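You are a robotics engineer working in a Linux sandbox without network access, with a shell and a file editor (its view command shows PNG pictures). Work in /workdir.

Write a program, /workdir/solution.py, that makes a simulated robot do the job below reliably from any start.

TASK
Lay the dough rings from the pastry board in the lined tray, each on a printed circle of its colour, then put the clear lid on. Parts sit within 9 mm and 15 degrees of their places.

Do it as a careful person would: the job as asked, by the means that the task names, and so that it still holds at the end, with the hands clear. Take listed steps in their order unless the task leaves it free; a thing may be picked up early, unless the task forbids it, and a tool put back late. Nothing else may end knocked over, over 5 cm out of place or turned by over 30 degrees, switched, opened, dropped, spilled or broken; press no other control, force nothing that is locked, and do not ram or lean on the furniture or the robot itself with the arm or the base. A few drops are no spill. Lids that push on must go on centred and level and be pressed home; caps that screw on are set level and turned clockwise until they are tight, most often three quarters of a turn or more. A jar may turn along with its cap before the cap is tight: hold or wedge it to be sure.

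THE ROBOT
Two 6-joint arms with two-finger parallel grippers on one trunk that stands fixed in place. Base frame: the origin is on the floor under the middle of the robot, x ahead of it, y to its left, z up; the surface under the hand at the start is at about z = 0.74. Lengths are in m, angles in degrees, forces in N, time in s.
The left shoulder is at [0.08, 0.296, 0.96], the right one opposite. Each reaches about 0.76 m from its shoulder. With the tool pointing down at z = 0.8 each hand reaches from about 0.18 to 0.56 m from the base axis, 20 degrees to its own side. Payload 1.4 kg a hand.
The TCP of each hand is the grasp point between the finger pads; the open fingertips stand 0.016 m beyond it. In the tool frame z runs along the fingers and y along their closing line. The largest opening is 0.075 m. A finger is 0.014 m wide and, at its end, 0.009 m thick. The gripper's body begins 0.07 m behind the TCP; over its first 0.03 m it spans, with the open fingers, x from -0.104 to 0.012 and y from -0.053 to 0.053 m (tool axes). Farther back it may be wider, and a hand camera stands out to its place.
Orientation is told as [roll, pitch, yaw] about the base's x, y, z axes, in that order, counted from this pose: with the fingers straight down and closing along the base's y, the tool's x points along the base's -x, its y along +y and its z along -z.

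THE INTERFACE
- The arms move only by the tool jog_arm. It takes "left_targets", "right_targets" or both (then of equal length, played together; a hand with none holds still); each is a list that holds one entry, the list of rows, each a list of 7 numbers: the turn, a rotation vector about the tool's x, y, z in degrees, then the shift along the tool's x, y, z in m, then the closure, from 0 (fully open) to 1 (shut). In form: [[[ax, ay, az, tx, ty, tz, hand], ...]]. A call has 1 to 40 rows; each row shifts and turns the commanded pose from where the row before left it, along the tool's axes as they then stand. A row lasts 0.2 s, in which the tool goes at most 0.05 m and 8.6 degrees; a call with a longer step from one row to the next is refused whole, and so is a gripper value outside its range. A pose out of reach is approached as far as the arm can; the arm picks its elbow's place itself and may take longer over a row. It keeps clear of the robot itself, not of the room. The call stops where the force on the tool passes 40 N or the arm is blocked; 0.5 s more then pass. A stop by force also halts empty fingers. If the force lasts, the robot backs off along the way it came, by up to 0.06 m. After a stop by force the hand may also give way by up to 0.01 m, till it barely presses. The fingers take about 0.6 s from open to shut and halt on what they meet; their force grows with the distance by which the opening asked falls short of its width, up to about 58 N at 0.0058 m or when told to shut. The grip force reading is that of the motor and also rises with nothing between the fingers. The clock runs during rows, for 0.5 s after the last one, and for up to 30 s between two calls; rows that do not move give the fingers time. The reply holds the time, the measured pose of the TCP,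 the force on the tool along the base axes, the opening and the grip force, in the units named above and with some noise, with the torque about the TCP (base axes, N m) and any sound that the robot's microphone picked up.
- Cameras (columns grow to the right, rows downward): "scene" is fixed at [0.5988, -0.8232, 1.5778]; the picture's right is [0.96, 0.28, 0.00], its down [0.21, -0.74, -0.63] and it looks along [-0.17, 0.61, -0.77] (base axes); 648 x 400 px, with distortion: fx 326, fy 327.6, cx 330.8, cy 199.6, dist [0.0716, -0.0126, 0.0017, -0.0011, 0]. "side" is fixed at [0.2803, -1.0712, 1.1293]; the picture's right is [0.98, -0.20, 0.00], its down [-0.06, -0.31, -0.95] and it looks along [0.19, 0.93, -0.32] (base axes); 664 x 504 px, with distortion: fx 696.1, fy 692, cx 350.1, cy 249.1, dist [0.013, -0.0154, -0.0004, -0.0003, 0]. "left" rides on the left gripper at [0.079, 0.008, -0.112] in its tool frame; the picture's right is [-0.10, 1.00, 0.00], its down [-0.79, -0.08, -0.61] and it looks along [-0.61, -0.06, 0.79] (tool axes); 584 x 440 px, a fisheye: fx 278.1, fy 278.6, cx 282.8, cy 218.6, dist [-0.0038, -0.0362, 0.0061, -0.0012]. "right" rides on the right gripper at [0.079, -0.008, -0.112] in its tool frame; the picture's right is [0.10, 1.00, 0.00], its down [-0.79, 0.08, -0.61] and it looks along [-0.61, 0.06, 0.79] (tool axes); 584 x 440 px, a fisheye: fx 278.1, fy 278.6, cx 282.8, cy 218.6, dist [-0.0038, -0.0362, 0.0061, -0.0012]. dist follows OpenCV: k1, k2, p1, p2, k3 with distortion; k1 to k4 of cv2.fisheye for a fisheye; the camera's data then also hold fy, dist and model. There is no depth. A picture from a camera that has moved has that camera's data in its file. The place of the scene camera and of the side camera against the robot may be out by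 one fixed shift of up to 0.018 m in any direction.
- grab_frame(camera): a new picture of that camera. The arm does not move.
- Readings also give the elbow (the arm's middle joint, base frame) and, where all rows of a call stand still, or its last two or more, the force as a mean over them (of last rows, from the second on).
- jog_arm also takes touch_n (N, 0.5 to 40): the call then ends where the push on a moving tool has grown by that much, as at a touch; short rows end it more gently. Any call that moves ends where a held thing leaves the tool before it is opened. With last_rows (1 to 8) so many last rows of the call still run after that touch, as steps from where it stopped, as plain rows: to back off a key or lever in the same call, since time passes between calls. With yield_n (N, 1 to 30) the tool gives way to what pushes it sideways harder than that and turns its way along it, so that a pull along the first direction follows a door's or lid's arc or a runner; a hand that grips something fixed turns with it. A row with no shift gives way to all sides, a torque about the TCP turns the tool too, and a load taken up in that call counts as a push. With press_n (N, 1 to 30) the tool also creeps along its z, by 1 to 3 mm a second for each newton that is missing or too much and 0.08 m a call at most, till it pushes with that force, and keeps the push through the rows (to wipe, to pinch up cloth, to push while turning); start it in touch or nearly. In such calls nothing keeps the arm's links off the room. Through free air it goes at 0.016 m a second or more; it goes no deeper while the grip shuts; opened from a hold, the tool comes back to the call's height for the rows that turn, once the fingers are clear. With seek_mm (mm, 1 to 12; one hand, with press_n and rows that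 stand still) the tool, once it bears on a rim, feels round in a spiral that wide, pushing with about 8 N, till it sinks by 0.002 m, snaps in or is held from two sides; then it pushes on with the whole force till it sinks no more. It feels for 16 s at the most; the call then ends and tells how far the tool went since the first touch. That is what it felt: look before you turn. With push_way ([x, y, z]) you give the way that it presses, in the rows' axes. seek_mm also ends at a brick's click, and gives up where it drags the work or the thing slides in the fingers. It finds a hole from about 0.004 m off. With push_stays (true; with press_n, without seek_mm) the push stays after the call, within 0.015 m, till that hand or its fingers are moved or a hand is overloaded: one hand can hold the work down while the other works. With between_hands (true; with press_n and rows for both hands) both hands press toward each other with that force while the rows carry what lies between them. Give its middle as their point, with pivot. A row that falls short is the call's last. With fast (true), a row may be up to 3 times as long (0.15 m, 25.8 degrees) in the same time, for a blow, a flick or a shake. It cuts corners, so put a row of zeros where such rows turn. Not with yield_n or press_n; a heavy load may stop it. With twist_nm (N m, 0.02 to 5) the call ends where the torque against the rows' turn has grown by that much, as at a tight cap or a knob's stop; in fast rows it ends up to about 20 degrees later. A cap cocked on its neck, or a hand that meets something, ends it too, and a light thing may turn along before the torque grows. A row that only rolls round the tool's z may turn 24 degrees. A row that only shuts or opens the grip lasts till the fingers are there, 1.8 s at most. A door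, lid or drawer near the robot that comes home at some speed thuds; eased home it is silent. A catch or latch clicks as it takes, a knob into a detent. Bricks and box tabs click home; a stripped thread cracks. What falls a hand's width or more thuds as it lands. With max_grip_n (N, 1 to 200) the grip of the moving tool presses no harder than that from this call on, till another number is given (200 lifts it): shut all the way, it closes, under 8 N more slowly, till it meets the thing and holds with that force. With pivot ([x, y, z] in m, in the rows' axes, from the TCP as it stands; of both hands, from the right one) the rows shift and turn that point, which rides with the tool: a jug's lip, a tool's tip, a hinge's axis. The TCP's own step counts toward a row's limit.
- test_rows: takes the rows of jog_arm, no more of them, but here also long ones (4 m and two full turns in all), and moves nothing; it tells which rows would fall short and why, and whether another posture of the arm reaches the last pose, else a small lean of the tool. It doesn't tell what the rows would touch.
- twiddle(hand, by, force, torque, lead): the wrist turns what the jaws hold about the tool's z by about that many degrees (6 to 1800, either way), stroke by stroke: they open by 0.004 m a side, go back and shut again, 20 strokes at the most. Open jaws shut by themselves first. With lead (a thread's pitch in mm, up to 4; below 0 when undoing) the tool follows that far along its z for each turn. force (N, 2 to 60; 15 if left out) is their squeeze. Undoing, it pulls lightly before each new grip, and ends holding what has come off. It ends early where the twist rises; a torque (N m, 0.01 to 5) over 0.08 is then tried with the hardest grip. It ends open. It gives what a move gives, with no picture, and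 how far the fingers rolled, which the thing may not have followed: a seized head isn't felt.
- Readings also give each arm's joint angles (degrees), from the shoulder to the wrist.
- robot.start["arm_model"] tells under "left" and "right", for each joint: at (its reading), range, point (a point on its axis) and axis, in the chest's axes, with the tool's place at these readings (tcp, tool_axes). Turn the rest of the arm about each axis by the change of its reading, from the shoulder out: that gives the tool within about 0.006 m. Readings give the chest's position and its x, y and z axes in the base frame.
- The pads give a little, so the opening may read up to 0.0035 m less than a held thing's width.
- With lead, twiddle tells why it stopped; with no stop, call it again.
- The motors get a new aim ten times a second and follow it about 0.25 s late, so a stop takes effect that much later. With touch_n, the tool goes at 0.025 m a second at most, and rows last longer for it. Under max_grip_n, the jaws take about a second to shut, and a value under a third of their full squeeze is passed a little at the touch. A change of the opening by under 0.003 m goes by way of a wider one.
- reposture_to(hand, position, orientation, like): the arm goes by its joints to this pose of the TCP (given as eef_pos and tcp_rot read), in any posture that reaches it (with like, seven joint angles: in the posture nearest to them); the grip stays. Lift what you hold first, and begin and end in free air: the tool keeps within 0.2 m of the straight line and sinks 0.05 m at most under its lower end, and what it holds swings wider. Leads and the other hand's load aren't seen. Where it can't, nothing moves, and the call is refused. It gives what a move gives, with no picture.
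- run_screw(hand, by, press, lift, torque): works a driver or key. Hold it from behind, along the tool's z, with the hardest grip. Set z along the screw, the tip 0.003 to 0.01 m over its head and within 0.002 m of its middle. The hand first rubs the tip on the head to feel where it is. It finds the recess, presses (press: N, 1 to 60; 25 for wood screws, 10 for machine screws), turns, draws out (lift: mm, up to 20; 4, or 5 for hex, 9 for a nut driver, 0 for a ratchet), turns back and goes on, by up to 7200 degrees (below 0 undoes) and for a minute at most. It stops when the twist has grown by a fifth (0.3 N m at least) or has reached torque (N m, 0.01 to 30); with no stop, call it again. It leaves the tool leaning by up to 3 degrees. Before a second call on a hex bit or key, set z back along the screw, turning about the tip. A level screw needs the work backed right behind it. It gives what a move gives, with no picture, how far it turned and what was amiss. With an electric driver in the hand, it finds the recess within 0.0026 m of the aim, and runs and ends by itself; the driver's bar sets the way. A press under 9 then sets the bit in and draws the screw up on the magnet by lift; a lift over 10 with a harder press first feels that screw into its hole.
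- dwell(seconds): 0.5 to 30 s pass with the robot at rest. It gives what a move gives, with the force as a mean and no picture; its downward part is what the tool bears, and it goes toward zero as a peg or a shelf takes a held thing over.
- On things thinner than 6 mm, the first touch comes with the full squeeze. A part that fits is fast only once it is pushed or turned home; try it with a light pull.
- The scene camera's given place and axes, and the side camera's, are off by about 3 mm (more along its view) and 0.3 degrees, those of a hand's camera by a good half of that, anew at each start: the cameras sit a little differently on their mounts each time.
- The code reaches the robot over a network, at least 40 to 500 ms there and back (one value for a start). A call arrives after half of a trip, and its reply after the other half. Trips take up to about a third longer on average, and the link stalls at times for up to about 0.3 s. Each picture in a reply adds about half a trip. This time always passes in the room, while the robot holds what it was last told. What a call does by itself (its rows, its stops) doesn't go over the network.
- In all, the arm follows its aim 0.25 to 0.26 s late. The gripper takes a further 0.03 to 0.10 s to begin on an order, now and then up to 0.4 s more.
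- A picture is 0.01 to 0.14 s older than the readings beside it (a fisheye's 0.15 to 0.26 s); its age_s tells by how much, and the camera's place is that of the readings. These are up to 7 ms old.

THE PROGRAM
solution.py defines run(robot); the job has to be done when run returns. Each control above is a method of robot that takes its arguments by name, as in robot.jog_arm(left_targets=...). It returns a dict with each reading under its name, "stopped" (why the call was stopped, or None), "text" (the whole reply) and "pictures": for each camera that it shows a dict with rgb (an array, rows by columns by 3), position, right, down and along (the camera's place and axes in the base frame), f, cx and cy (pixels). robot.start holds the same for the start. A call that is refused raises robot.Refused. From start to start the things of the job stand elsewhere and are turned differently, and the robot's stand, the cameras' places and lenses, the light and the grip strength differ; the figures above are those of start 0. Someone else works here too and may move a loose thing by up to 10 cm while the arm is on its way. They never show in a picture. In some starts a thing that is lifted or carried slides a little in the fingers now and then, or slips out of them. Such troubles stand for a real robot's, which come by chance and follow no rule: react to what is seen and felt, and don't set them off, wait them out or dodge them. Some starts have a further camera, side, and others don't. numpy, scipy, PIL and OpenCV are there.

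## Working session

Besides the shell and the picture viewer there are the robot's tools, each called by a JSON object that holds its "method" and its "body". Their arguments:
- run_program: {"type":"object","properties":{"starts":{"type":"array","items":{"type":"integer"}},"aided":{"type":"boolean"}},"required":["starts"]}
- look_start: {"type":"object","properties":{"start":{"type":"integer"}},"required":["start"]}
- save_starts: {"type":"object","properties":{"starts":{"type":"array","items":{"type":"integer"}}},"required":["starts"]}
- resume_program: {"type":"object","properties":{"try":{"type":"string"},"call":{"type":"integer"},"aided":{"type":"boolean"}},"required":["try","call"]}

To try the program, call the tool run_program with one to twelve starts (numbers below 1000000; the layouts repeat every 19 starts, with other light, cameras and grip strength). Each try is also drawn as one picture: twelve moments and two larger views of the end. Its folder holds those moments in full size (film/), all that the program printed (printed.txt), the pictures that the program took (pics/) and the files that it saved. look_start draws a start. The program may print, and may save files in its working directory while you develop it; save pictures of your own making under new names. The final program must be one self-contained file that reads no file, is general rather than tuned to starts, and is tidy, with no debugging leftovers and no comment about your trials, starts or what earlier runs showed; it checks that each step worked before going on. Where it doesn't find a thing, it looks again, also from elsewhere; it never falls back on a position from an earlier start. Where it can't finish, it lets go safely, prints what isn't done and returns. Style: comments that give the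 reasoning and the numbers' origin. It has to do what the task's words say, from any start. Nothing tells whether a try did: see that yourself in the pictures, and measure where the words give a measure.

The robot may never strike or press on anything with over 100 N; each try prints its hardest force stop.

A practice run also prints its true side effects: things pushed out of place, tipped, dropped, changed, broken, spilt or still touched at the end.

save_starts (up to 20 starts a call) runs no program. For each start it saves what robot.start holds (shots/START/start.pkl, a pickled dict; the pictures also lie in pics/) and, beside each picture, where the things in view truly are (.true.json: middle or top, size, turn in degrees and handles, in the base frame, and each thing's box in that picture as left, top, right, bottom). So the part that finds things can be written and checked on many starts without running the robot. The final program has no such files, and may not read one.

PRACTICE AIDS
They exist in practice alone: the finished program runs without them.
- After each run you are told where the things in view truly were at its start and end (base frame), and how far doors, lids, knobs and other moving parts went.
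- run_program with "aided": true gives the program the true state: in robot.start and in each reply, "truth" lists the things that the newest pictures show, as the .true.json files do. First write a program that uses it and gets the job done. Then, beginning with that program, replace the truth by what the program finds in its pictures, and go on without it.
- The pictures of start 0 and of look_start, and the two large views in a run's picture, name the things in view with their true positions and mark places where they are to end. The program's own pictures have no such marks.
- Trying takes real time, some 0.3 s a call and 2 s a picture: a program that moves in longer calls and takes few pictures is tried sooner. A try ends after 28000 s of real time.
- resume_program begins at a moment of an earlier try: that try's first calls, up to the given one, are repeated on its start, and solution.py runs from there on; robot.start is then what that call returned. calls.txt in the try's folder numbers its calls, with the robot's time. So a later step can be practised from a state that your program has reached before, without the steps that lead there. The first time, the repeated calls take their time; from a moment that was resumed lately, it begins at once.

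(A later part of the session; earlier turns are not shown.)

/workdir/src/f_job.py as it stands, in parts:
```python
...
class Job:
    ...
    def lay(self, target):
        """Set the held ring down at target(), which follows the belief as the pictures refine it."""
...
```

```bash
cd /workdir; python3 - <<'E'
import re,numpy as np,collections
np.set_printoptions(precision=1,suppress=True,linewidth=200)
for run in ('010_start38','010_start48','010_start45','010_start50'):
    D=collections.defaultdict(list); lay=[]
    for l in open(f'runs/{run}/events.txt'):
        if int(l.split()[0])>600: break
        if 'PICK' in l: key=l.split()[3]; col=l.split()[4]
        if '  held' in l: held=np.array(re.search(r'\[(.*?)\]',l).group(1).split(),float)
        if 'inhand (array' in l:
            m=np.array(re.search(r'array\(\[(.*?)\]',l).group(1).split(','),float); s=np.array([-79,0,121.]); s/=np.linalg.norm(s); d=m-held
            D[key].append((d[1],d@np.array([s[2],0,-s[0]]))); D[col].append((d@s,))
        if 'laid off [' in l: lay.append(np.array(re.search(r'\[(.*?)\]',l).group(1).split(),float))
    print(run,{k:(np.median(v,0),np.std(v,0)) for k,v in D.items()}); print('   laid',np.mean(lay,0),np.std(lay,0),len(lay))
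E
for r in 38 48 45; do grep -e OFFS -e LIDS -e SETB -e DRAW -e drawn runs/010_start$r/events.txt | cut -c1-260; done; tail -n 32 runs/010_start48/events.txt | cut -c1-220
```

```text
010_start38 {'right': (array([-0.1,  1. ]), array([0.6, 0.9])), 'cocoa': (array([-1.8]), array([1.])), 'plain': (array([-3.6]), array([6.1])), 'pandan': (array([-3.6]), array([1.2])), 'left': (array([-0.2, -0. ]), array([1.2, 1.3]))}
   laid [1.6 0.1 0.2] [4.3 4.2 0.6] 25
010_start48 {'right': (array([-0.7,  0.1]), array([0.7, 1.2])), 'cocoa': (array([0.4]), array([1.4])), 'left': (array([0.1, 0.8]), array([1.1, 1.2])), 'plain': (array([-3.6]), array([5.4])), 'pandan': (array([-4.2]), array([2.1]))}
   laid [ 0.7 -0.7  0.1] [4.5 4.9 0.7] 24
010_start45 {'right': (array([-0.9,  1. ]), array([0.6, 1.6])), 'cocoa': (array([-0.8]), array([4.7])), 'plain': (array([-2.7]), array([3.])), 'left': (array([-0.9,  1.6]), array([0.7, 1.3])), 'pandan': (array([-2.8]), array([3.]))}
   laid [ 0.4 -0.   0.2] [4.3 4.6 0.6] 22
010_start50 {'right': (array([-0.5,  0.7]), array([0.7, 2.3])), 'cocoa': (array([0.]), array([1.7])), 'left': (array([-0.6,  0.5]), array([0.5, 0.9])), 'pandan': (array([-0.9]), array([2.3])), 'plain': (array([-8.]), array([6.8]))}
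   laid [3.5 1.5 0.5] [5.1 4.2 0.6] 24
 35    66 SETBACK a ring is not where it was
483   860 OFFS [-1  0  0] [-1  0 -1] [0 0 0] [0 2 0] [0 0 0] [ 1 -1  0] [4 2 0] [ 3 -2  0] [ 1 -2  0] [ 1 -1  1] [ 1 -2  2] [ 1  0 -3] [6 3 1] [2 0 0] [3 0 1]
485   864 LIDSITS False [ -38.5 -284.5  -35.5] [-0.2  0.6  0.2]
508   901 LIDSITS True [-1.9 -0.4 -1.6] [0.1 0.5 0.1]
209   422 SETBACK a ring is not where it was
317   641 SETBACK the right arm stopped: right hand out of reach, approached as far as the arm can
517  1051 SETBACK the left arm stopped: stopped in row 7 (left hand): the held thing left the tool; the commanded pose is now the measured one
525  1064 SETBACK a ring is not where it was
548  1113 OFFS [-1  3  0] [-1  1  0] [-1  1  0] [ 1  2 -1] [-2  0  2] [-3 -2 -1] [4 1 0] [ 1 -2  0] [1 0 0] [-1  2 -2] [-2 -2  1] [1 1 2] [-3 -1  2] [-2 -1 -1] [ 1  1 -1]
550  1119 LIDSITS False [  -3.4 -283.4  -37.1] [0.1 0.3 1. ]
577  1170 LIDSITS True [-0.2 -0.  -0.3] [ 0.3  0.3 -0.3]
388   711 DRAW right [743.2 -55.2 746.9] to [715.  -65.3 756.9] [ 19.7 130.  -90. ] [ 19.7 140.  -90. ] [ 24.9  82.1  37.5   7.3  97.  -88.4]
419   750   drawn [739.5 -57.4 747.1]
419   750 DRAW right [739.5 -57.4 747.1] to [676.2 -27.5 757.1] [ 19.6 132.  -90. ] [ 23.9 140.  -90. ] [ 24.7  82.   35.9  10.9  96.9 -88.4]
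442   774   drawn lost
442   774 DRAW right [738.7 -56.5 747.8] to [675.4 -26.6 757.8] [ 19.7 132.  -90. ] [ 24. 140. -90.] [ 24.8  81.7  36.4  10.8  96.9 -88.3]
472   803   drawn [684.2 -39.1 747.7]
472   803 DRAW left [684.2 -39.1 747.7] to [633.4   9.1 757.7] [-28.5 126.  -90. ] [-26.9 140.  -90. ] [25.2 83.4 38.9  4.6 87.1 84.7]
482   829   drawn [632.4   3.5 747.7]
491   854 SETBACK the right arm stopped: stopped in row 12 (right hand): the held thing left the tool; the commanded pose is now the measured one
499   863 DRAW left [732.9  60.9 747.8] to [638.7  94.4 757.8] [-19.6 120.   90. ] [-19.6 140.   90. ] [ 25.4  82.8  45.7  -7.6  94.6 -90.3]
527   905   drawn [650.4  85.  747.9]
574   988 OFFS [1 1 0] [1 0 0] [4 2 0] [ 1  0 -4] [2 4 1] [-5 -1  0] [4 3 1] [ 0 -3  1] [4 3 0] [-2  0  0] [0 0 0] [-1  1  0] [1 6 1] [ 3 -1  1] [-2  0 -1]
576   993 LIDSITS False [ -41.6 -290.7  -35.7] [-0.3 -0.2  2.3]
598  1029 LIDSITS True [-1.3  0.1 -0.8] [ 0.3  0.1 -0.1]
543  1098 plan 0 0.0s None
546  1110   see r (10, 10) 15 T [-1.2  0.2 -0. ]
548  1113   see r (10, 11) 15 T [ 0.1 -0.6 -0.1]
548  1113 plan 0 0.0s None
548  1113 OFFS [-1  3  0] [-1  1  0] [-1  1  0] [ 1  2 -1] [-2  0  2] [-3 -2 -1] [4 1 0] [ 1 -2  0] [1 0 0] [-1  2 -2] [-2 -2  1] [1 1 2] [-3 -1  2] [-2 -1 -1] [ 1  1 -1]
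550  1119   fitlid [ 365.8 -425.5  749. ] [ 0.1 -0.3  0.6] change [-3.1 -0.2 -0.5] [ 0.1 -0.3  0.6]
550  1119   fitlid [ 365.8 -425.5  749. ] [ 0.1 -0.3  0.6] change [-0.  0.  0.] [-0.  0.  0.]
550  1119   see r (11, 12) 15 T [-1.4  1.1 -2.3]
550  1119 LIDSITS False [  -3.4 -283.4  -37.1] [0.1 0.3 1. ]
552  1123   fitlid [ 365.2 -425.8  748.2] [ 0.  -0.1  0.7] change [ 3.1 -1.5  1.8] [-0.1 -0.5  0.3]
552  1123   see r (9, 9) 15 T [-1.6  0.5 -1. ]
554  1126   fitlid [ 364.  -426.4  748.5] [ 0.  -0.   0.5] change [ 1.  -1.4  1.3] [-0.2 -0.2 -0.2]
554  1126   see r (7, 7) 15 T [-1.3  0.6 -0.6]
556  1131   trim [ 3.1 -2.2  1.2] -> [-0.2 -1.5 -0.2] 1
557  1134   grip 0.0199 36.1 at [ 362.3 -426.9  760.6]
559  1137   fitlid [ 367.1 -428.5  833.9] [-0.8 -1.3 -0.2] change [-0.  -1.3 -4.3] [-0.4 -0.2 -0.8]
559  1137   see r (4, 4) 15 T [-0.5  0.3 -0.4]
561  1139   fitlid [ 369.1 -431.5  838.1] [-0.4 -0.9 -0.3] change [ 0.  -0.3 -0. ] [ 0.1  0.  -0. ]
561  1139   see r (5, 5) 15 T [ 0.1 -0.3 -0.3]
563  1146   fitlid [ 374.6 -140.8  838.9] [ 0.5 -0.6 -1. ] change [-0.  -0.2 -0.3] [ 0.2  0.1 -0.1]
563  1146   see r (5, 5) 15 T [ 0.   1.3 -0.1]
565  1149   fitlid [ 375.8 -140.9  809.9] [-0.3 -1.3 -0.7] change [-0.4 -0.1 -0.3] [ 0.   0.1 -0. ]
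565  1149   see r (5, 5) 15 T [-1.4 -0.7 -0.8]
567  1152   fitlid [ 375.4 -141.5  796.6] [ 0.  -1.2 -0.9] change [ 0.1 -0.1 -0.1] [ 0. -0. -0.]
567  1152   see r (6, 6) 15 T [-0.6 -0.  -0.6]
571  1160   trim [ 6.2 -0.7  1.9  6.2  0.  -1.9] -> [ 3.6 -0.8  1.1  3.6 -0.   0. ] 4
574  1165   grip 0.0447 0.1 at [ 372.3 -140.7  794. ]
577  1170   fitlid none
577  1170   fitlid [ 368.7 -141.5  783.9] [ 0.2  0.2 -0.9] change [-2.7 -3.2  1.9] [ 0.2  0.2 -0.9]
577  1170   fitlid [ 368.7 -141.5  783.9] [ 0.3  0.2 -0.9] change [-0. -0.  0.] [ 0. -0. -0.]
577  1170   see r (9, 10) 15 T [-0.1  0.3 -0.7]
577  1170 LIDSITS True [-0.2 -0.  -0.3] [ 0.3  0.3 -0.3]
```

```bash
cd /workdir && wc -l src/*.py dev/*.py && cat build.sh && cat /tmp/ed.py && cat src/a_geometry.py src/b_vision.py
```

```text
   186 src/a_geometry.py
   288 src/b_vision.py
   339 src/c_belief.py
   201 src/d_arm.py
   120 src/e_planner.py
   519 src/f_job.py
    83 dev/an1.py
    51 dev/an2.py
     5 dev/an3.py
    29 dev/an4.py
    20 dev/an5.py
    31 dev/base.py
    46 dev/col.py
    29 dev/det0.py
    25 dev/e1.py
    22 dev/e2.py
    20 dev/e3.py
    34 dev/geo.py
    27 dev/kin.py
    11 dev/lay.py
    24 dev/layouts.py
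    16 dev/lib.py
    15 dev/mont.py
    29 dev/off1.py
    37 dev/paper.py
    20 dev/t.py
    16 dev/t2.py
     9 dev/v1.py
    85 dev/wrap.py
    13 dev/x1.py
  2350 total
#!/bin/bash
# build.sh [experiment file]  -> solution.py with logging;  build.sh final -> plain
cd /workdir
if [ "$1" = final ]; then cat src/[a-z]_*.py > solution.py; else cat src/[a-z]_*.py $1 dev/wrap.py > solution.py; fi
python3 -m pyflakes solution.py 2>/dev/null; python3 -c "import ast;ast.parse(open('solution.py').read())"; wc -l solution.py
def sub(f,old,new,n=1):
    f='/workdir/'+f; s=open(f).read()
    assert s.count(old)>=1,('missing',old[:60]); assert n!=1 or s.count(old)==1,('many',old[:60])
    open(f,'w').write(s.replace(old,new))
def cut(f,a,b,new):
    f='/workdir/'+f; s=open(f).read(); i=s.index(a); j=s.index(b,i) if b else len(s)
    open(f,'w').write(s[:i]+new+s[j:])
"""Lay the dough rings on the printed circles of their colour, then put the lid on the tray.

The arms are soft and their readings are off by some degrees, while the rings must go
between neighbours with a few millimetres to spare.  So the program
  * keeps one Kalman filter over each arm's errors and the places of tray and rings, fed by
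    the hand cameras (Belief),
  * leads every joint by its friction lag and trims the last millimetres (Arm),
  * picks hand, yaw and tilt of each grasp for reach and clearance (Planner), and
  * always works from what it last saw, so a moved or lost ring is just another ring to lay (Job).
Lengths are in m and angles in radians, unless a name or comment says otherwise.
"""
import itertools
from functools import partial

import cv2
import numpy as np
from scipy.spatial.transform import Rotation

DEG = np.pi / 180
UP = np.array([0.0, 0.0, 1.0])

# The arm's links and ranges, from robot.start["arm_model"] (its third joint is fixed and left out).
COLUMN = np.array([0.06, 0.30, 0.96])   # where the left arm's first axis stands; the right is mirrored
SHOULDER, UPPER_ARM, FOREARM, WRIST = 0.02, 0.264, 0.2522, 0.074
STRAIGHT_ELBOW = 13.76 * DEG
TCP_FROM_WRIST = np.array([0.044, 0.0, 0.1664])
JOINT_LOW = np.array([-140, -85, 19, -87, 3, -117]) * DEG
JOINT_HIGH = np.array([140, 117, 174, 87, 177, 117]) * DEG

# The things' sizes, measured in the pictures.
TABLE_Z, BOARD_Z, TRAY_FLOOR_Z, TRAY_TOP_Z = 0.740, 0.749, 0.744, 0.782
RING_CORE, TUBE_WIDTH, TUBE_HEIGHT = 0.017, 0.0083, 0.0078   # a torus: its middle line and the tube's half axes
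RING_RADIUS = RING_CORE + TUBE_WIDTH
CIRCLE_RADIUS = 0.026
TRAY_HALF = np.array([0.179, 0.1285])
TRAY_WALL = 0.034                        # from the outer rim in to the flat floor
CELLS = np.array([(column, row) for row in (-1, 0, 1) for column in range(-2, 3)], float)
CELL_PITCH = np.array([0.0587, 0.0643])
LID_HALF, LID_CORNER, LID_RIM = np.array([0.1793, 0.129]), 0.034, 0.0125
LID_LIP = 0.0095                         # from the underside of its lips up to the middle of its rim
HANDLE_HALF, HANDLE_TOP = np.array([0.0342, 0.0096]), 0.0245
COLOURS = ("plain", "cocoa", "pandan")

# The fingertips end 0.016 beyond the TCP; 7 mm short of that, the pads meet a lying ring at its waist.
FINGERTIP, GRASP = 0.016 * UP, 0.009 * UP
FULL_OPENING = 0.075


# ---------------------------------------------------------------- geometry

def unit(v):
    return v / (np.linalg.norm(v, axis=-1, keepdims=True) + 1e-12)


def ramp(x, zero, one):
    return np.clip((x - zero) / (one - zero), 0, 1)


def turn(axis, angle):
    """Rotation matrices about base axis 0, 1 or 2."""
    i, j = (axis + 1) % 3, (axis + 2) % 3
    m = np.zeros(np.shape(angle) + (3, 3))
    m[..., axis, axis] = 1
    m[..., i, i] = m[..., j, j] = np.cos(angle)
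    m[..., j, i] = np.sin(angle)
    m[..., i, j] = -m[..., j, i]
    return m


def pose(rotation, position):
    m = np.zeros(np.shape(rotation)[:-2] + (4, 4))
    m[..., :3, :3], m[..., :3, 3], m[..., 3, 3] = rotation, position, 1
    return m


def small_pose(six):
    """A pose from a shift and a rotation vector."""
    return pose(Rotation.from_rotvec(six[3:]).as_matrix(), six[:3])


def carry(frame, points):
    """Points given in a frame (or in each of a stack of frames), in that frame's parent."""
    points = np.asarray(points, float)
    shift = frame[..., None, :3, 3] if points.ndim > 1 else frame[..., :3, 3]
    return points @ np.swapaxes(frame[..., :3, :3], -1, -2) + shift


def heading(yaw, tilt, roll=0.0):
    """Tool axes with the fingers leaning from straight down by tilt, toward the direction yaw."""
    return turn(2, yaw) @ turn(1, np.pi - tilt) @ turn(2, roll)


def aim(point, rotation, held=GRASP):
    """The tool pose that puts the tool's point `held` on `point`."""
    return pose(rotation, point - rotation @ held)


def raised(frame, by):
    return pose(frame[..., :3, :3], frame[..., :3, 3] + by * UP)


def difference(a, b):
    """Rotation vector and shift from pose a to pose b, in a's axes."""
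    step = np.linalg.inv(a) @ b
    return Rotation.from_matrix(step[:3, :3]).as_rotvec(), step[:3, 3]


def box_distance(points, box):
    """Signed distance in plan from a rectangle (middle, yaw, half sides)."""
    middle, yaw, half = box
    out = np.abs((points[..., :2] - middle) @ turn(2, yaw)[:2, :2]) - half
    return np.linalg.norm(np.maximum(out, 0), axis=-1) + np.minimum(out.max(-1), 0)


def column_of(side):
    """Foot of an arm's first axis; side is +1 for the right arm and -1 for the left."""
    return COLUMN * (1, -side, 1)


def forward(side, q):
    """Tool pose at joint angles q, and a point on each joint's axis with its direction."""
    plane = turn(2, side * q[0])
    shoulder = column_of(side) + SHOULDER * plane[:, 0]
    elbow = shoulder + UPPER_ARM * (plane @ turn(1, q[1]))[:, 2]
    wrist = elbow + FOREARM * (plane @ turn(1, q[1] + q[2] - STRAIGHT_ELBOW))[:, 2]
    hand = plane @ turn(1, q[1] + q[2] + q[3])
    flange = wrist + WRIST * hand[:, 2]
    tool = hand @ turn(0, side * (q[4] - np.pi / 2)) @ turn(2, side * q[5])
    points = np.array([column_of(side), shoulder, elbow, wrist, flange, flange])
    axes = np.array([side * UP, *[plane[:, 1]] * 3, side * hand[:, 0], side * tool[:, 2]])
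    return pose(tool, flange + tool @ TCP_FROM_WRIST), points, axes


def inverse(side, tool):
    """Joint angles for a tool pose (or a stack of them); out of reach, the elbow comes out straight."""
    flange = carry(tool, -TCP_FROM_WRIST) - column_of(side)
    azimuth = np.arctan2(flange[..., 1], flange[..., 0])
    m = turn(2, -azimuth) @ tool[..., :3, :3]
    pitch = np.arctan2(m[..., 0, 2], m[..., 2, 2]) % (2 * np.pi)
    out = np.hypot(flange[..., 0], flange[..., 1]) - SHOULDER - WRIST * np.sin(pitch)
    up = flange[..., 2] - WRIST * np.cos(pitch)
    bend = np.arccos(np.clip((out**2 + up**2 - UPPER_ARM**2 - FOREARM**2) / (2 * UPPER_ARM * FOREARM), -1, 1))
    shoulder = np.arctan2(out, up) - np.arctan2(FOREARM * np.sin(bend), UPPER_ARM + FOREARM * np.cos(bend))
    elbow = bend + STRAIGHT_ELBOW
    return np.stack([side * azimuth, shoulder, elbow, pitch - shoulder - elbow,
                     np.pi / 2 - side * np.arcsin(m[..., 1, 2]), side * np.arctan2(m[..., 1, 0], m[..., 1, 1])], -1)


def joints_near(side, tool, q):
    """Joint angles for a read pose, close to q: near a straight elbow the pose alone tells them badly."""
    for _ in range(2):
        now, points, axes = forward(side, q)
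        rotation, shift = (now[:3, :3] @ v for v in difference(now, tool))
        # Weights: the pose is read to 0.04 degrees and 0.15 mm, q is good to 0.3 degrees.
        slopes = np.c_[axes / (0.04 * DEG), np.cross(axes, now[:3, 3] - points) / 0.00015]
        miss = np.r_[rotation / (0.04 * DEG), shift / 0.00015]
        q = q + np.linalg.solve(slopes @ slopes.T + np.eye(6) / (0.3 * DEG) ** 2, slopes @ miss)
    return q


def between(side, a, b, share):
    """A pose part way from a to b; it swings round the arm's column, so it stays in reach and off the trunk."""
    ends = [complex(*(t[:2, 3] - column_of(side)[:2])) for t in (a, b)]
    radius = abs(ends[0]) + share * (abs(ends[1]) - abs(ends[0]))
    azimuth = np.angle(ends[0]) + share * np.angle(ends[1] / ends[0])
    position = column_of(side) + radius * turn(2, azimuth)[:, 0]
    position[2] = a[2, 3] + share * (b[2, 3] - a[2, 3])
    return pose(a[:3, :3] @ Rotation.from_rotvec(share * difference(a, b)[0]).as_matrix(), position)


def finger_points(opening):
    """Corners of slices through both fingers, in tool axes: [finger, point, xyz].

    A finger is 14 by 9 mm at its end; the edge away from the camera flares by 42 degrees, up to the body.
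    """
    slices = [(x, opening / 2 + y, 0.016 - back)
              for back in (0, 0.008, 0.016, 0.03, 0.045, 0.065, 0.086)
              for x in np.linspace(0.007, -min(0.007 + 0.9 * back + 3 * max(back - 0.045, 0), 0.104), 3)
              for y in (0, 0.009 + 0.22 * max(back - 0.025, 0))]
    return np.array([slices, np.multiply(slices, (1, -1, 1))])


# The gripper's body as the task gives it, and the camera: a cube of about 26 mm round its lens.
BODY_POINTS = np.array([(x, y, -0.07) for x in (-0.104, -0.046, 0.012) for y in (-0.053, 0, 0.053)])
CAMERA_CUBE = np.array(list(itertools.product((-0.013, 0.013), repeat=3)))


# ---------------------------------------------------------------- pictures

AROUND = np.linspace(0, 2 * np.pi, 48, endpoint=False)
SPOKES = np.stack([np.cos(AROUND), np.sin(AROUND), 0 * AROUND], -1)


def grey_of(rgb):
    """A camera's colour cast: the commonest (log R/G, log B/G) in a wide view, which is the grey table and wall."""
    pixels = rgb[::3, ::3].reshape(-1, 3).astype(float)
    pixels = pixels[(pixels.min(1) > 50) & (pixels.max(1) < 240)]
    if len(pixels) < 100:
        return np.zeros(2)
    chroma = np.log(pixels[:, [0, 2]] / pixels[:, [1]])
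    mode = np.median(chroma, 0)
    for radius in (0.15, 0.1, 0.06, 0.06):
        distance = np.linalg.norm(chroma - mode, axis=1)
        mode = np.median(chroma[distance <= max(radius, distance.min())], 0)
    return mode


def robust_solve(rows, misses, usable, scale, stiffness):
    """Least squares that sheds misses well over `scale`; `stiffness` holds each unknown near zero."""
    weights = usable.astype(float)
    for width in (4, 3, 2, 1, 1, 1):
        weighted = rows * weights[:, None]
        solution = np.linalg.solve(weighted.T @ rows + np.diag(stiffness), weighted.T @ misses)
        left = misses - rows @ solution
        weights = usable / (1 + (left / (width * scale)) ** 2) ** 2
    return solution, usable & (np.abs(left) < 1.5 * scale)


def peak_offsets(profiles, steps):
    """Where along each profile its highest value lies, refined by a parabola."""
    top = profiles[:, 1:-1].argmax(1) + 1
    before, at, after = (profiles[np.arange(len(top)), top + k] for k in (-1, 0, 1))
    refine = np.clip((before - after) / (2 * (before - 2 * at + after) - 1e-9), -1, 1)
    return steps[top] + refine * (steps[1] - steps[0])


def rounded_rectangle(half, corner, count):
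    """Points round a rectangle with rounded corners, `count` on each side, and their outward normals."""
    points, normals = [], []
    for quarter in turn(2, np.arange(4) * np.pi / 2):
        inner = np.r_[np.abs(half @ quarter[:2, :2]) - corner, 0]
        for along, angle in [(a, 0) for a in np.linspace(-1, 1, count)] + [(1, 30 * DEG), (1, 60 * DEG)]:
            normals.append(quarter @ turn(2, angle)[:, 0])
            points.append(quarter @ (inner * (1, along, 0)) + corner * normals[-1])
    return np.array(points), np.array(normals)


def lid_edges():
    """The edges of the lid's blue parts (rim outside and inside, handle) in its own axes:
    points, normals away from the blue, and the heights of each edge's foot and top."""
    parts = ((LID_HALF, LID_CORNER, 21, 1, -0.0007, 0.0007), (LID_HALF - LID_RIM, LID_CORNER - LID_RIM, 21, -1, -0.0007, 0.0007),
             (HANDLE_HALF, 0.004, 5, 1, 0.005, HANDLE_TOP))
    edges = []
    for half, corner, count, sign, foot, top in parts:
        points, normals = rounded_rectangle(half, corner, count)
        edges.append((points, sign * normals, np.tile((foot, top), (len(points), 1))))
    return [np.concatenate(column) for column in zip(*edges)]


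class View:
    """One picture of a hand camera, with the camera's pose as far as it is known."""

    def __init__(self, picture, grey, camera):
        self.camera = camera
        self.focal = np.array([picture["f"], picture["fy"]])
        self.centre = np.array([picture["cx"], picture["cy"]])
        self.distortion = np.asarray(picture["dist"], float)
        self.grey = np.float32(grey)
        self.rgb = cv2.GaussianBlur(picture["rgb"].astype(np.float32), (0, 0), 0.6) + 2
        self.tell_colours()
        # The fisheye's picture ends in a black rim at about 290 px from its middle.
        v, u = np.indices(self.blue.shape)
        self.clear = (np.hypot(u - self.centre[0], v - self.centre[1]) < 1.03 * self.focal[0]).astype(np.float32)

    def tell_colours(self):
        """Soft masks.  Log colour ratios do not change with shadow.  Against grey, (red, blue) is about
        (.05, -.20) on plain dough, (.33, -.26) on cocoa, (-.18, -.56) on pandan, (.16, -.25) on the
        board's wood and (-.5, .4) on the lid's rim."""
        self.log = np.log(self.rgb + 6)
        green = self.rgb[..., 1]
        red = np.log(self.rgb[..., 0] / green) - self.grey[0]
        blue = np.log(self.rgb[..., 2] / green) - self.grey[1]
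        lit = ramp(green, 12, 26)
        bright = ramp(green / np.percentile(green, 70), 0.35, 0.6)
        self.dough = [
            ramp(red, 0.15, 0.07) * ramp(red, -0.1, -0.03) * ramp(blue, -0.06, -0.17) * ramp(blue, -0.42, -0.32) * bright,
            ramp(red, 0.19, 0.29) * ramp(blue, -0.5, -0.42) * ramp(blue, 0.1, 0.0) * lit,
            ramp(red, -0.02, -0.13) * ramp(blue, -0.2, -0.4) * lit]
        self.wood = ramp(red, 0.06, 0.11) * ramp(blue, -0.1, -0.17)
        self.blue = ramp(blue - red, 0.25, 0.65) * ramp(blue, 0.05, 0.25) * ramp(red, 0, -0.2) * lit

    def see_through(self, lid):
        """Take off the haze of the lid's pane: a bluish 0.3 of the brightness that paper has under it."""
        outline = self.project(carry(lid, rounded_rectangle(LID_HALF - LID_RIM, LID_CORNER - LID_RIM, 21)[0]))
        pane = cv2.fillPoly(np.zeros_like(self.clear), [np.round(outline).astype(np.int32)], 1) * self.clear > 0
        if pane.any():
            tint = np.exp([self.grey[0] - 0.13, 0, self.grey[1] + 0.13])
            self.rgb[pane] = np.maximum(self.rgb[pane] - 0.3 * np.percentile(self.rgb[pane, 1], 75) * tint, 2)
            self.clear[cv2.dilate(self.blue, np.ones((3, 3))) > 0.5] = 0
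            self.tell_colours()

    @property
    def eye(self):
        return self.camera[:3, 3]

    def project(self, points):
        local = (points - self.eye) @ self.camera[:3, :3]
        off_axis = np.hypot(local[..., 0], local[..., 1]) + 1e-12
        angle = np.minimum(np.arctan2(off_axis, local[..., 2]), 1.5)
        bent = angle * np.polyval([*self.distortion[::-1], 1], angle**2)
        return local[..., :2] * (bent / off_axis)[..., None] * self.focal + self.centre

    def sample(self, image, points):
        pixels = self.project(points).astype(np.float32)
        return cv2.remap(np.asarray(image, np.float32), pixels[..., 0], pixels[..., 1], cv2.INTER_LINEAR)

    def hide(self, points):
        """Leave out the part of the picture that something with these corner points covers."""
        hull = cv2.convexHull(np.round(self.project(points)).astype(np.int32))
        cv2.fillConvexPoly(self.clear, hull, 0)
        cv2.polylines(self.clear, [hull], True, 0, 5)

    def slant(self, points):
        """Angle from the vertical under which the points are seen."""
        return np.arccos(unit(self.eye - points)[..., 2])

    def on_level(self, point, z):
        """Where the line of sight through a point meets the height z."""
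        return self.eye + (point - self.eye) * (z - self.eye[2]) / (point[2] - self.eye[2])

    def plan_grid(self, z, cell):
        """Points at height z over what the camera sees steeply enough."""
        extent = np.clip(1.8 * (self.eye[2] - z) + 0.04, 0.1, 0.6)
        reach = np.arange(-extent, extent, cell)
        return np.stack(np.broadcast_arrays(self.eye[0] + reach, self.eye[1] + reach[:, None], z), -1)

    def spots(self, images, z, bands, least):
        """Middles of round patterns in the plan view of each image at height z, as (image's index, point).

        bands lists the pattern as (inner radius, outer radius, weight of the mean over that band).
        """
        cell = 0.002
        grid = self.plan_grid(z, cell)
        clear = self.sample(self.clear, grid)
        radius = np.hypot(*np.mgrid[-18:19, -18:19]) * cell
        kernel = sum(weight * (band := (radius >= inner) & (radius < outer)) / band.sum() for inner, outer, weight in bands)
        found = []
        for index, image in enumerate(images):
            score = cv2.filter2D(self.sample(image, grid) * clear, -1, kernel)
            peaks = (score >= cv2.dilate(score, np.ones((17, 17)))) & (score > least)
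            found += [(index, point) for point in grid[peaks][:30]]
        return found

    def ring_outline(self, middle, axis):
        """Points on the silhouette of a ring, and the silhouette's outward normals there."""
        sight = unit(middle - self.eye)
        across = unit(np.cross(sight, self.camera[:3, 1]))
        normals = SPOKES[:, :1] * across + SPOKES[:, 1:2] * np.cross(sight, across)
        for _ in range(3):
            along = (normals @ axis)[:, None]
            flat = normals - along * axis
            tube = np.sqrt(TUBE_WIDTH**2 * (1 - along**2) + (TUBE_HEIGHT * along) ** 2)
            points = middle + RING_CORE * unit(flat) + (TUBE_WIDTH**2 * flat + TUBE_HEIGHT**2 * along * axis) / tube
            rays = unit(points - self.eye)
            normals = unit(normals - (normals * rays).sum(1, keepdims=True) * rays)
        return points, normals

    def fit_ring(self, colour, middle, axis=UP):
        """Fit a ring's silhouette near `middle`.  Gives its middle (the range comes from its size)
        and the share of the outline that agrees, or None."""
        steps = np.linspace(-0.006, 0.006, 31)
        for _ in range(3):
            points, normals = self.ring_outline(middle, axis)
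            probes = points[:, None] + normals[:, None] * steps[:, None]
            dough = self.sample(self.dough[colour], probes)
            fall = cv2.GaussianBlur(-np.gradient(dough, axis=1), (9, 1), 1.5)
            usable = ((dough[:, :10].mean(1) > 0.4) & (dough[:, -6:].mean(1) < 0.35)
                      & (self.sample(self.clear, probes[:, 10:21]).min(1) > 0.5))
            if usable.sum() < 14:
                return None
            distance = np.linalg.norm(middle - self.eye)
            shift, agree = robust_solve(normals, peak_offsets(fall, steps), usable,
                                        0.0005 + 0.5 * distance / self.focal[0], np.full(3, 0.002))
            middle = middle + shift
        # An outline seen from one side only would trade place against size.
        if np.linalg.norm(SPOKES[agree].sum(0)) > 0.55 * agree.sum():
            return None
        return middle, agree.mean()

    def dough_at(self, colour, middle):
        """How much of a ring's top shows its colour, or None where that can't be seen."""
        top = (middle + RING_CORE * SPOKES)[None]
        if self.sample(self.clear, top).mean() < 0.8:
            return None
        return self.sample(self.dough[colour], top).mean()

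    def rings(self, expected):
        """All rings in view as (colour, middle, share of the outline seen); `expected` are further places to try."""
        bands = ((0.011, 0.023, 1), (0, 0.005, -0.3), (0.029, 0.036, -0.7))
        found = []
        for colour, seed in self.spots(self.dough, BOARD_Z + 0.004, bands, 0.3) + expected:
            limit = 80 * DEG if np.linalg.norm(seed - self.eye) < 0.25 else 68 * DEG
            if self.slant(seed) > limit or any(np.linalg.norm(self.on_level(f[1], seed[2]) - seed) < 0.02 for f in found):
                continue
            fit = self.fit_ring(colour, seed)
            if fit and fit[1] > 0.4 and 0.85 < np.linalg.norm(fit[0] - self.eye) / np.linalg.norm(seed - self.eye) < 1.2:
                found.append((colour, *fit))
        return found

    def fit_circle(self, middle):
        """Fit a printed circle near `middle`: its colour, middle and the share of its line seen, or None."""
        steps, radius = np.linspace(-0.004, 0.004, 33), CIRCLE_RADIUS
        for _ in range(3):
            probes = middle + SPOKES[:, None] * (radius + steps[:, None])
            # All three inks are dark in blue, and the paper is bright.
            ink = cv2.GaussianBlur(-self.sample(self.log[..., 2], probes), (17, 1), 3)
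            usable = ((ink.max(1) > ink[:, 0] + 0.08) & (ink.max(1) > ink[:, -1] + 0.04)
                      & (self.sample(self.clear, probes).min(1) > 0.5))
            if usable.sum() < 24:
                return None
            shift, agree = robust_solve(np.c_[SPOKES[:, :2], np.ones(len(SPOKES))], peak_offsets(ink, steps),
                                        usable, 0.0007, np.full(3, 0.01))
            middle, radius = middle + (*shift[:2], 0), radius + shift[2]
        if agree.mean() < 0.6 or abs(radius / CIRCLE_RADIUS - 1) > 0.12:
            return None
        line, paper = self.sample(self.log, middle + SPOKES[agree] * np.array([radius, 0.6 * radius])[:, None, None])
        red, green, blue = np.median(paper - line, 0)   # what the ink takes from the paper's light
        colour = 2 if red > green else 0 if green < 0.55 * blue else 1
        return (colour, middle, agree.mean()) if blue > 0.1 else None

    def circles(self, rings):
        """All printed circles in view that no ring lies on."""
        lines = np.minimum(cv2.morphologyEx(self.log[..., 2], cv2.MORPH_BLACKHAT, np.ones((11, 11))), 0.3)
        covered = [self.on_level(middle, TRAY_FLOOR_Z + TUBE_HEIGHT) for _, middle, _ in rings]
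        found = []
        for _, seed in self.spots([lines], TRAY_FLOOR_Z, ((0.024, 0.028, 1), (0.009, 0.02, -1)), 0.07):
            free = all(np.linalg.norm(seed - c) > 0.04 for c in covered)
            if free and self.slant(seed) < 62 * DEG and (fit := self.fit_circle(seed)):
                found.append(fit)
        return found

    def spot_lid(self, z):
        """The pose at which a lid at height z best covers the blue in the picture, or None."""
        cell = 0.004
        grid = self.plan_grid(z, cell)
        blue = self.sample(self.blue * self.clear, grid)
        around = np.stack(np.mgrid[-60:61, -60:61][::-1], -1) * cell
        best = 0.3, None
        for yaw in np.arange(-90, 90, 3) * DEG:
            edge = box_distance(around, (0, yaw, LID_HALF - LID_CORNER)) - LID_CORNER
            parts = ((np.abs(edge + LID_RIM / 2) < 0.005, 0.8), (box_distance(around, (0, yaw, HANDLE_HALF)) < 0, 0.2),
                     ((edge < -0.035) & (edge > -0.09), -1))
            score = cv2.filter2D(blue, -1, sum(weight * part / part.sum() for part, weight in parts),
                                 borderType=cv2.BORDER_CONSTANT)
            if score.max() > best[0]:
                best = score.max(), pose(turn(2, yaw), grid.reshape(-1, 3)[score.argmax()])
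        return best[1]

    def fit_lid(self, lid, doubt):
        """Fit the lid's edges near a pose that may be off by `doubt` (shift and turn, in the lid's axes).
        Gives the pose, or None if the edges in view don't agree with it."""
        points, normals, heights = lid_edges()
        guess = lid
        for span in (0.012, 0.009, 0.005, 0.004, 0.004):
            eye = carry(np.linalg.inv(lid), self.eye)
            # An edge that faces the camera shows its foot, one that faces away its top.
            at = points + np.where(((eye - points) * normals).sum(1) > 0, *heights.T)[:, None] * UP
            steps = np.linspace(-span, span, 41)
            probes = carry(lid, at[:, None] + normals[:, None] * steps[:, None])
            fall = cv2.GaussianBlur(-np.gradient(self.sample(self.blue, probes), axis=1), (9, 1), 1.5)
            in_view = self.sample(self.clear, probes).min(1) > 0.5
            usable = in_view & (fall.max(1) > 0.06)
            # What an edge's picture measures is the shift across both the edge and the line of sight.
            across = unit(np.cross(np.cross(UP, normals), at - eye))
            misses = peak_offsets(fall, steps) * (across * normals).sum(1)
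            rotation, shift = difference(guess, lid)
            rows, so_far = np.c_[across, np.cross(at, across)], np.r_[shift, rotation]
            # Neighbouring points err together, so each counts as no better than 2 mm against the doubt.
            step, agree = robust_solve(rows, misses + rows @ so_far, usable, 0.0004 + span / 8, (0.002 / np.array(doubt)) ** 2)
            lid = guess @ small_pose(step)
        if agree.sum() < max(40, 0.5 * in_view.sum()) or (np.abs(normals[agree, :2]) > 0.8).sum(0).min() < 4:
            return None
        return lid
```

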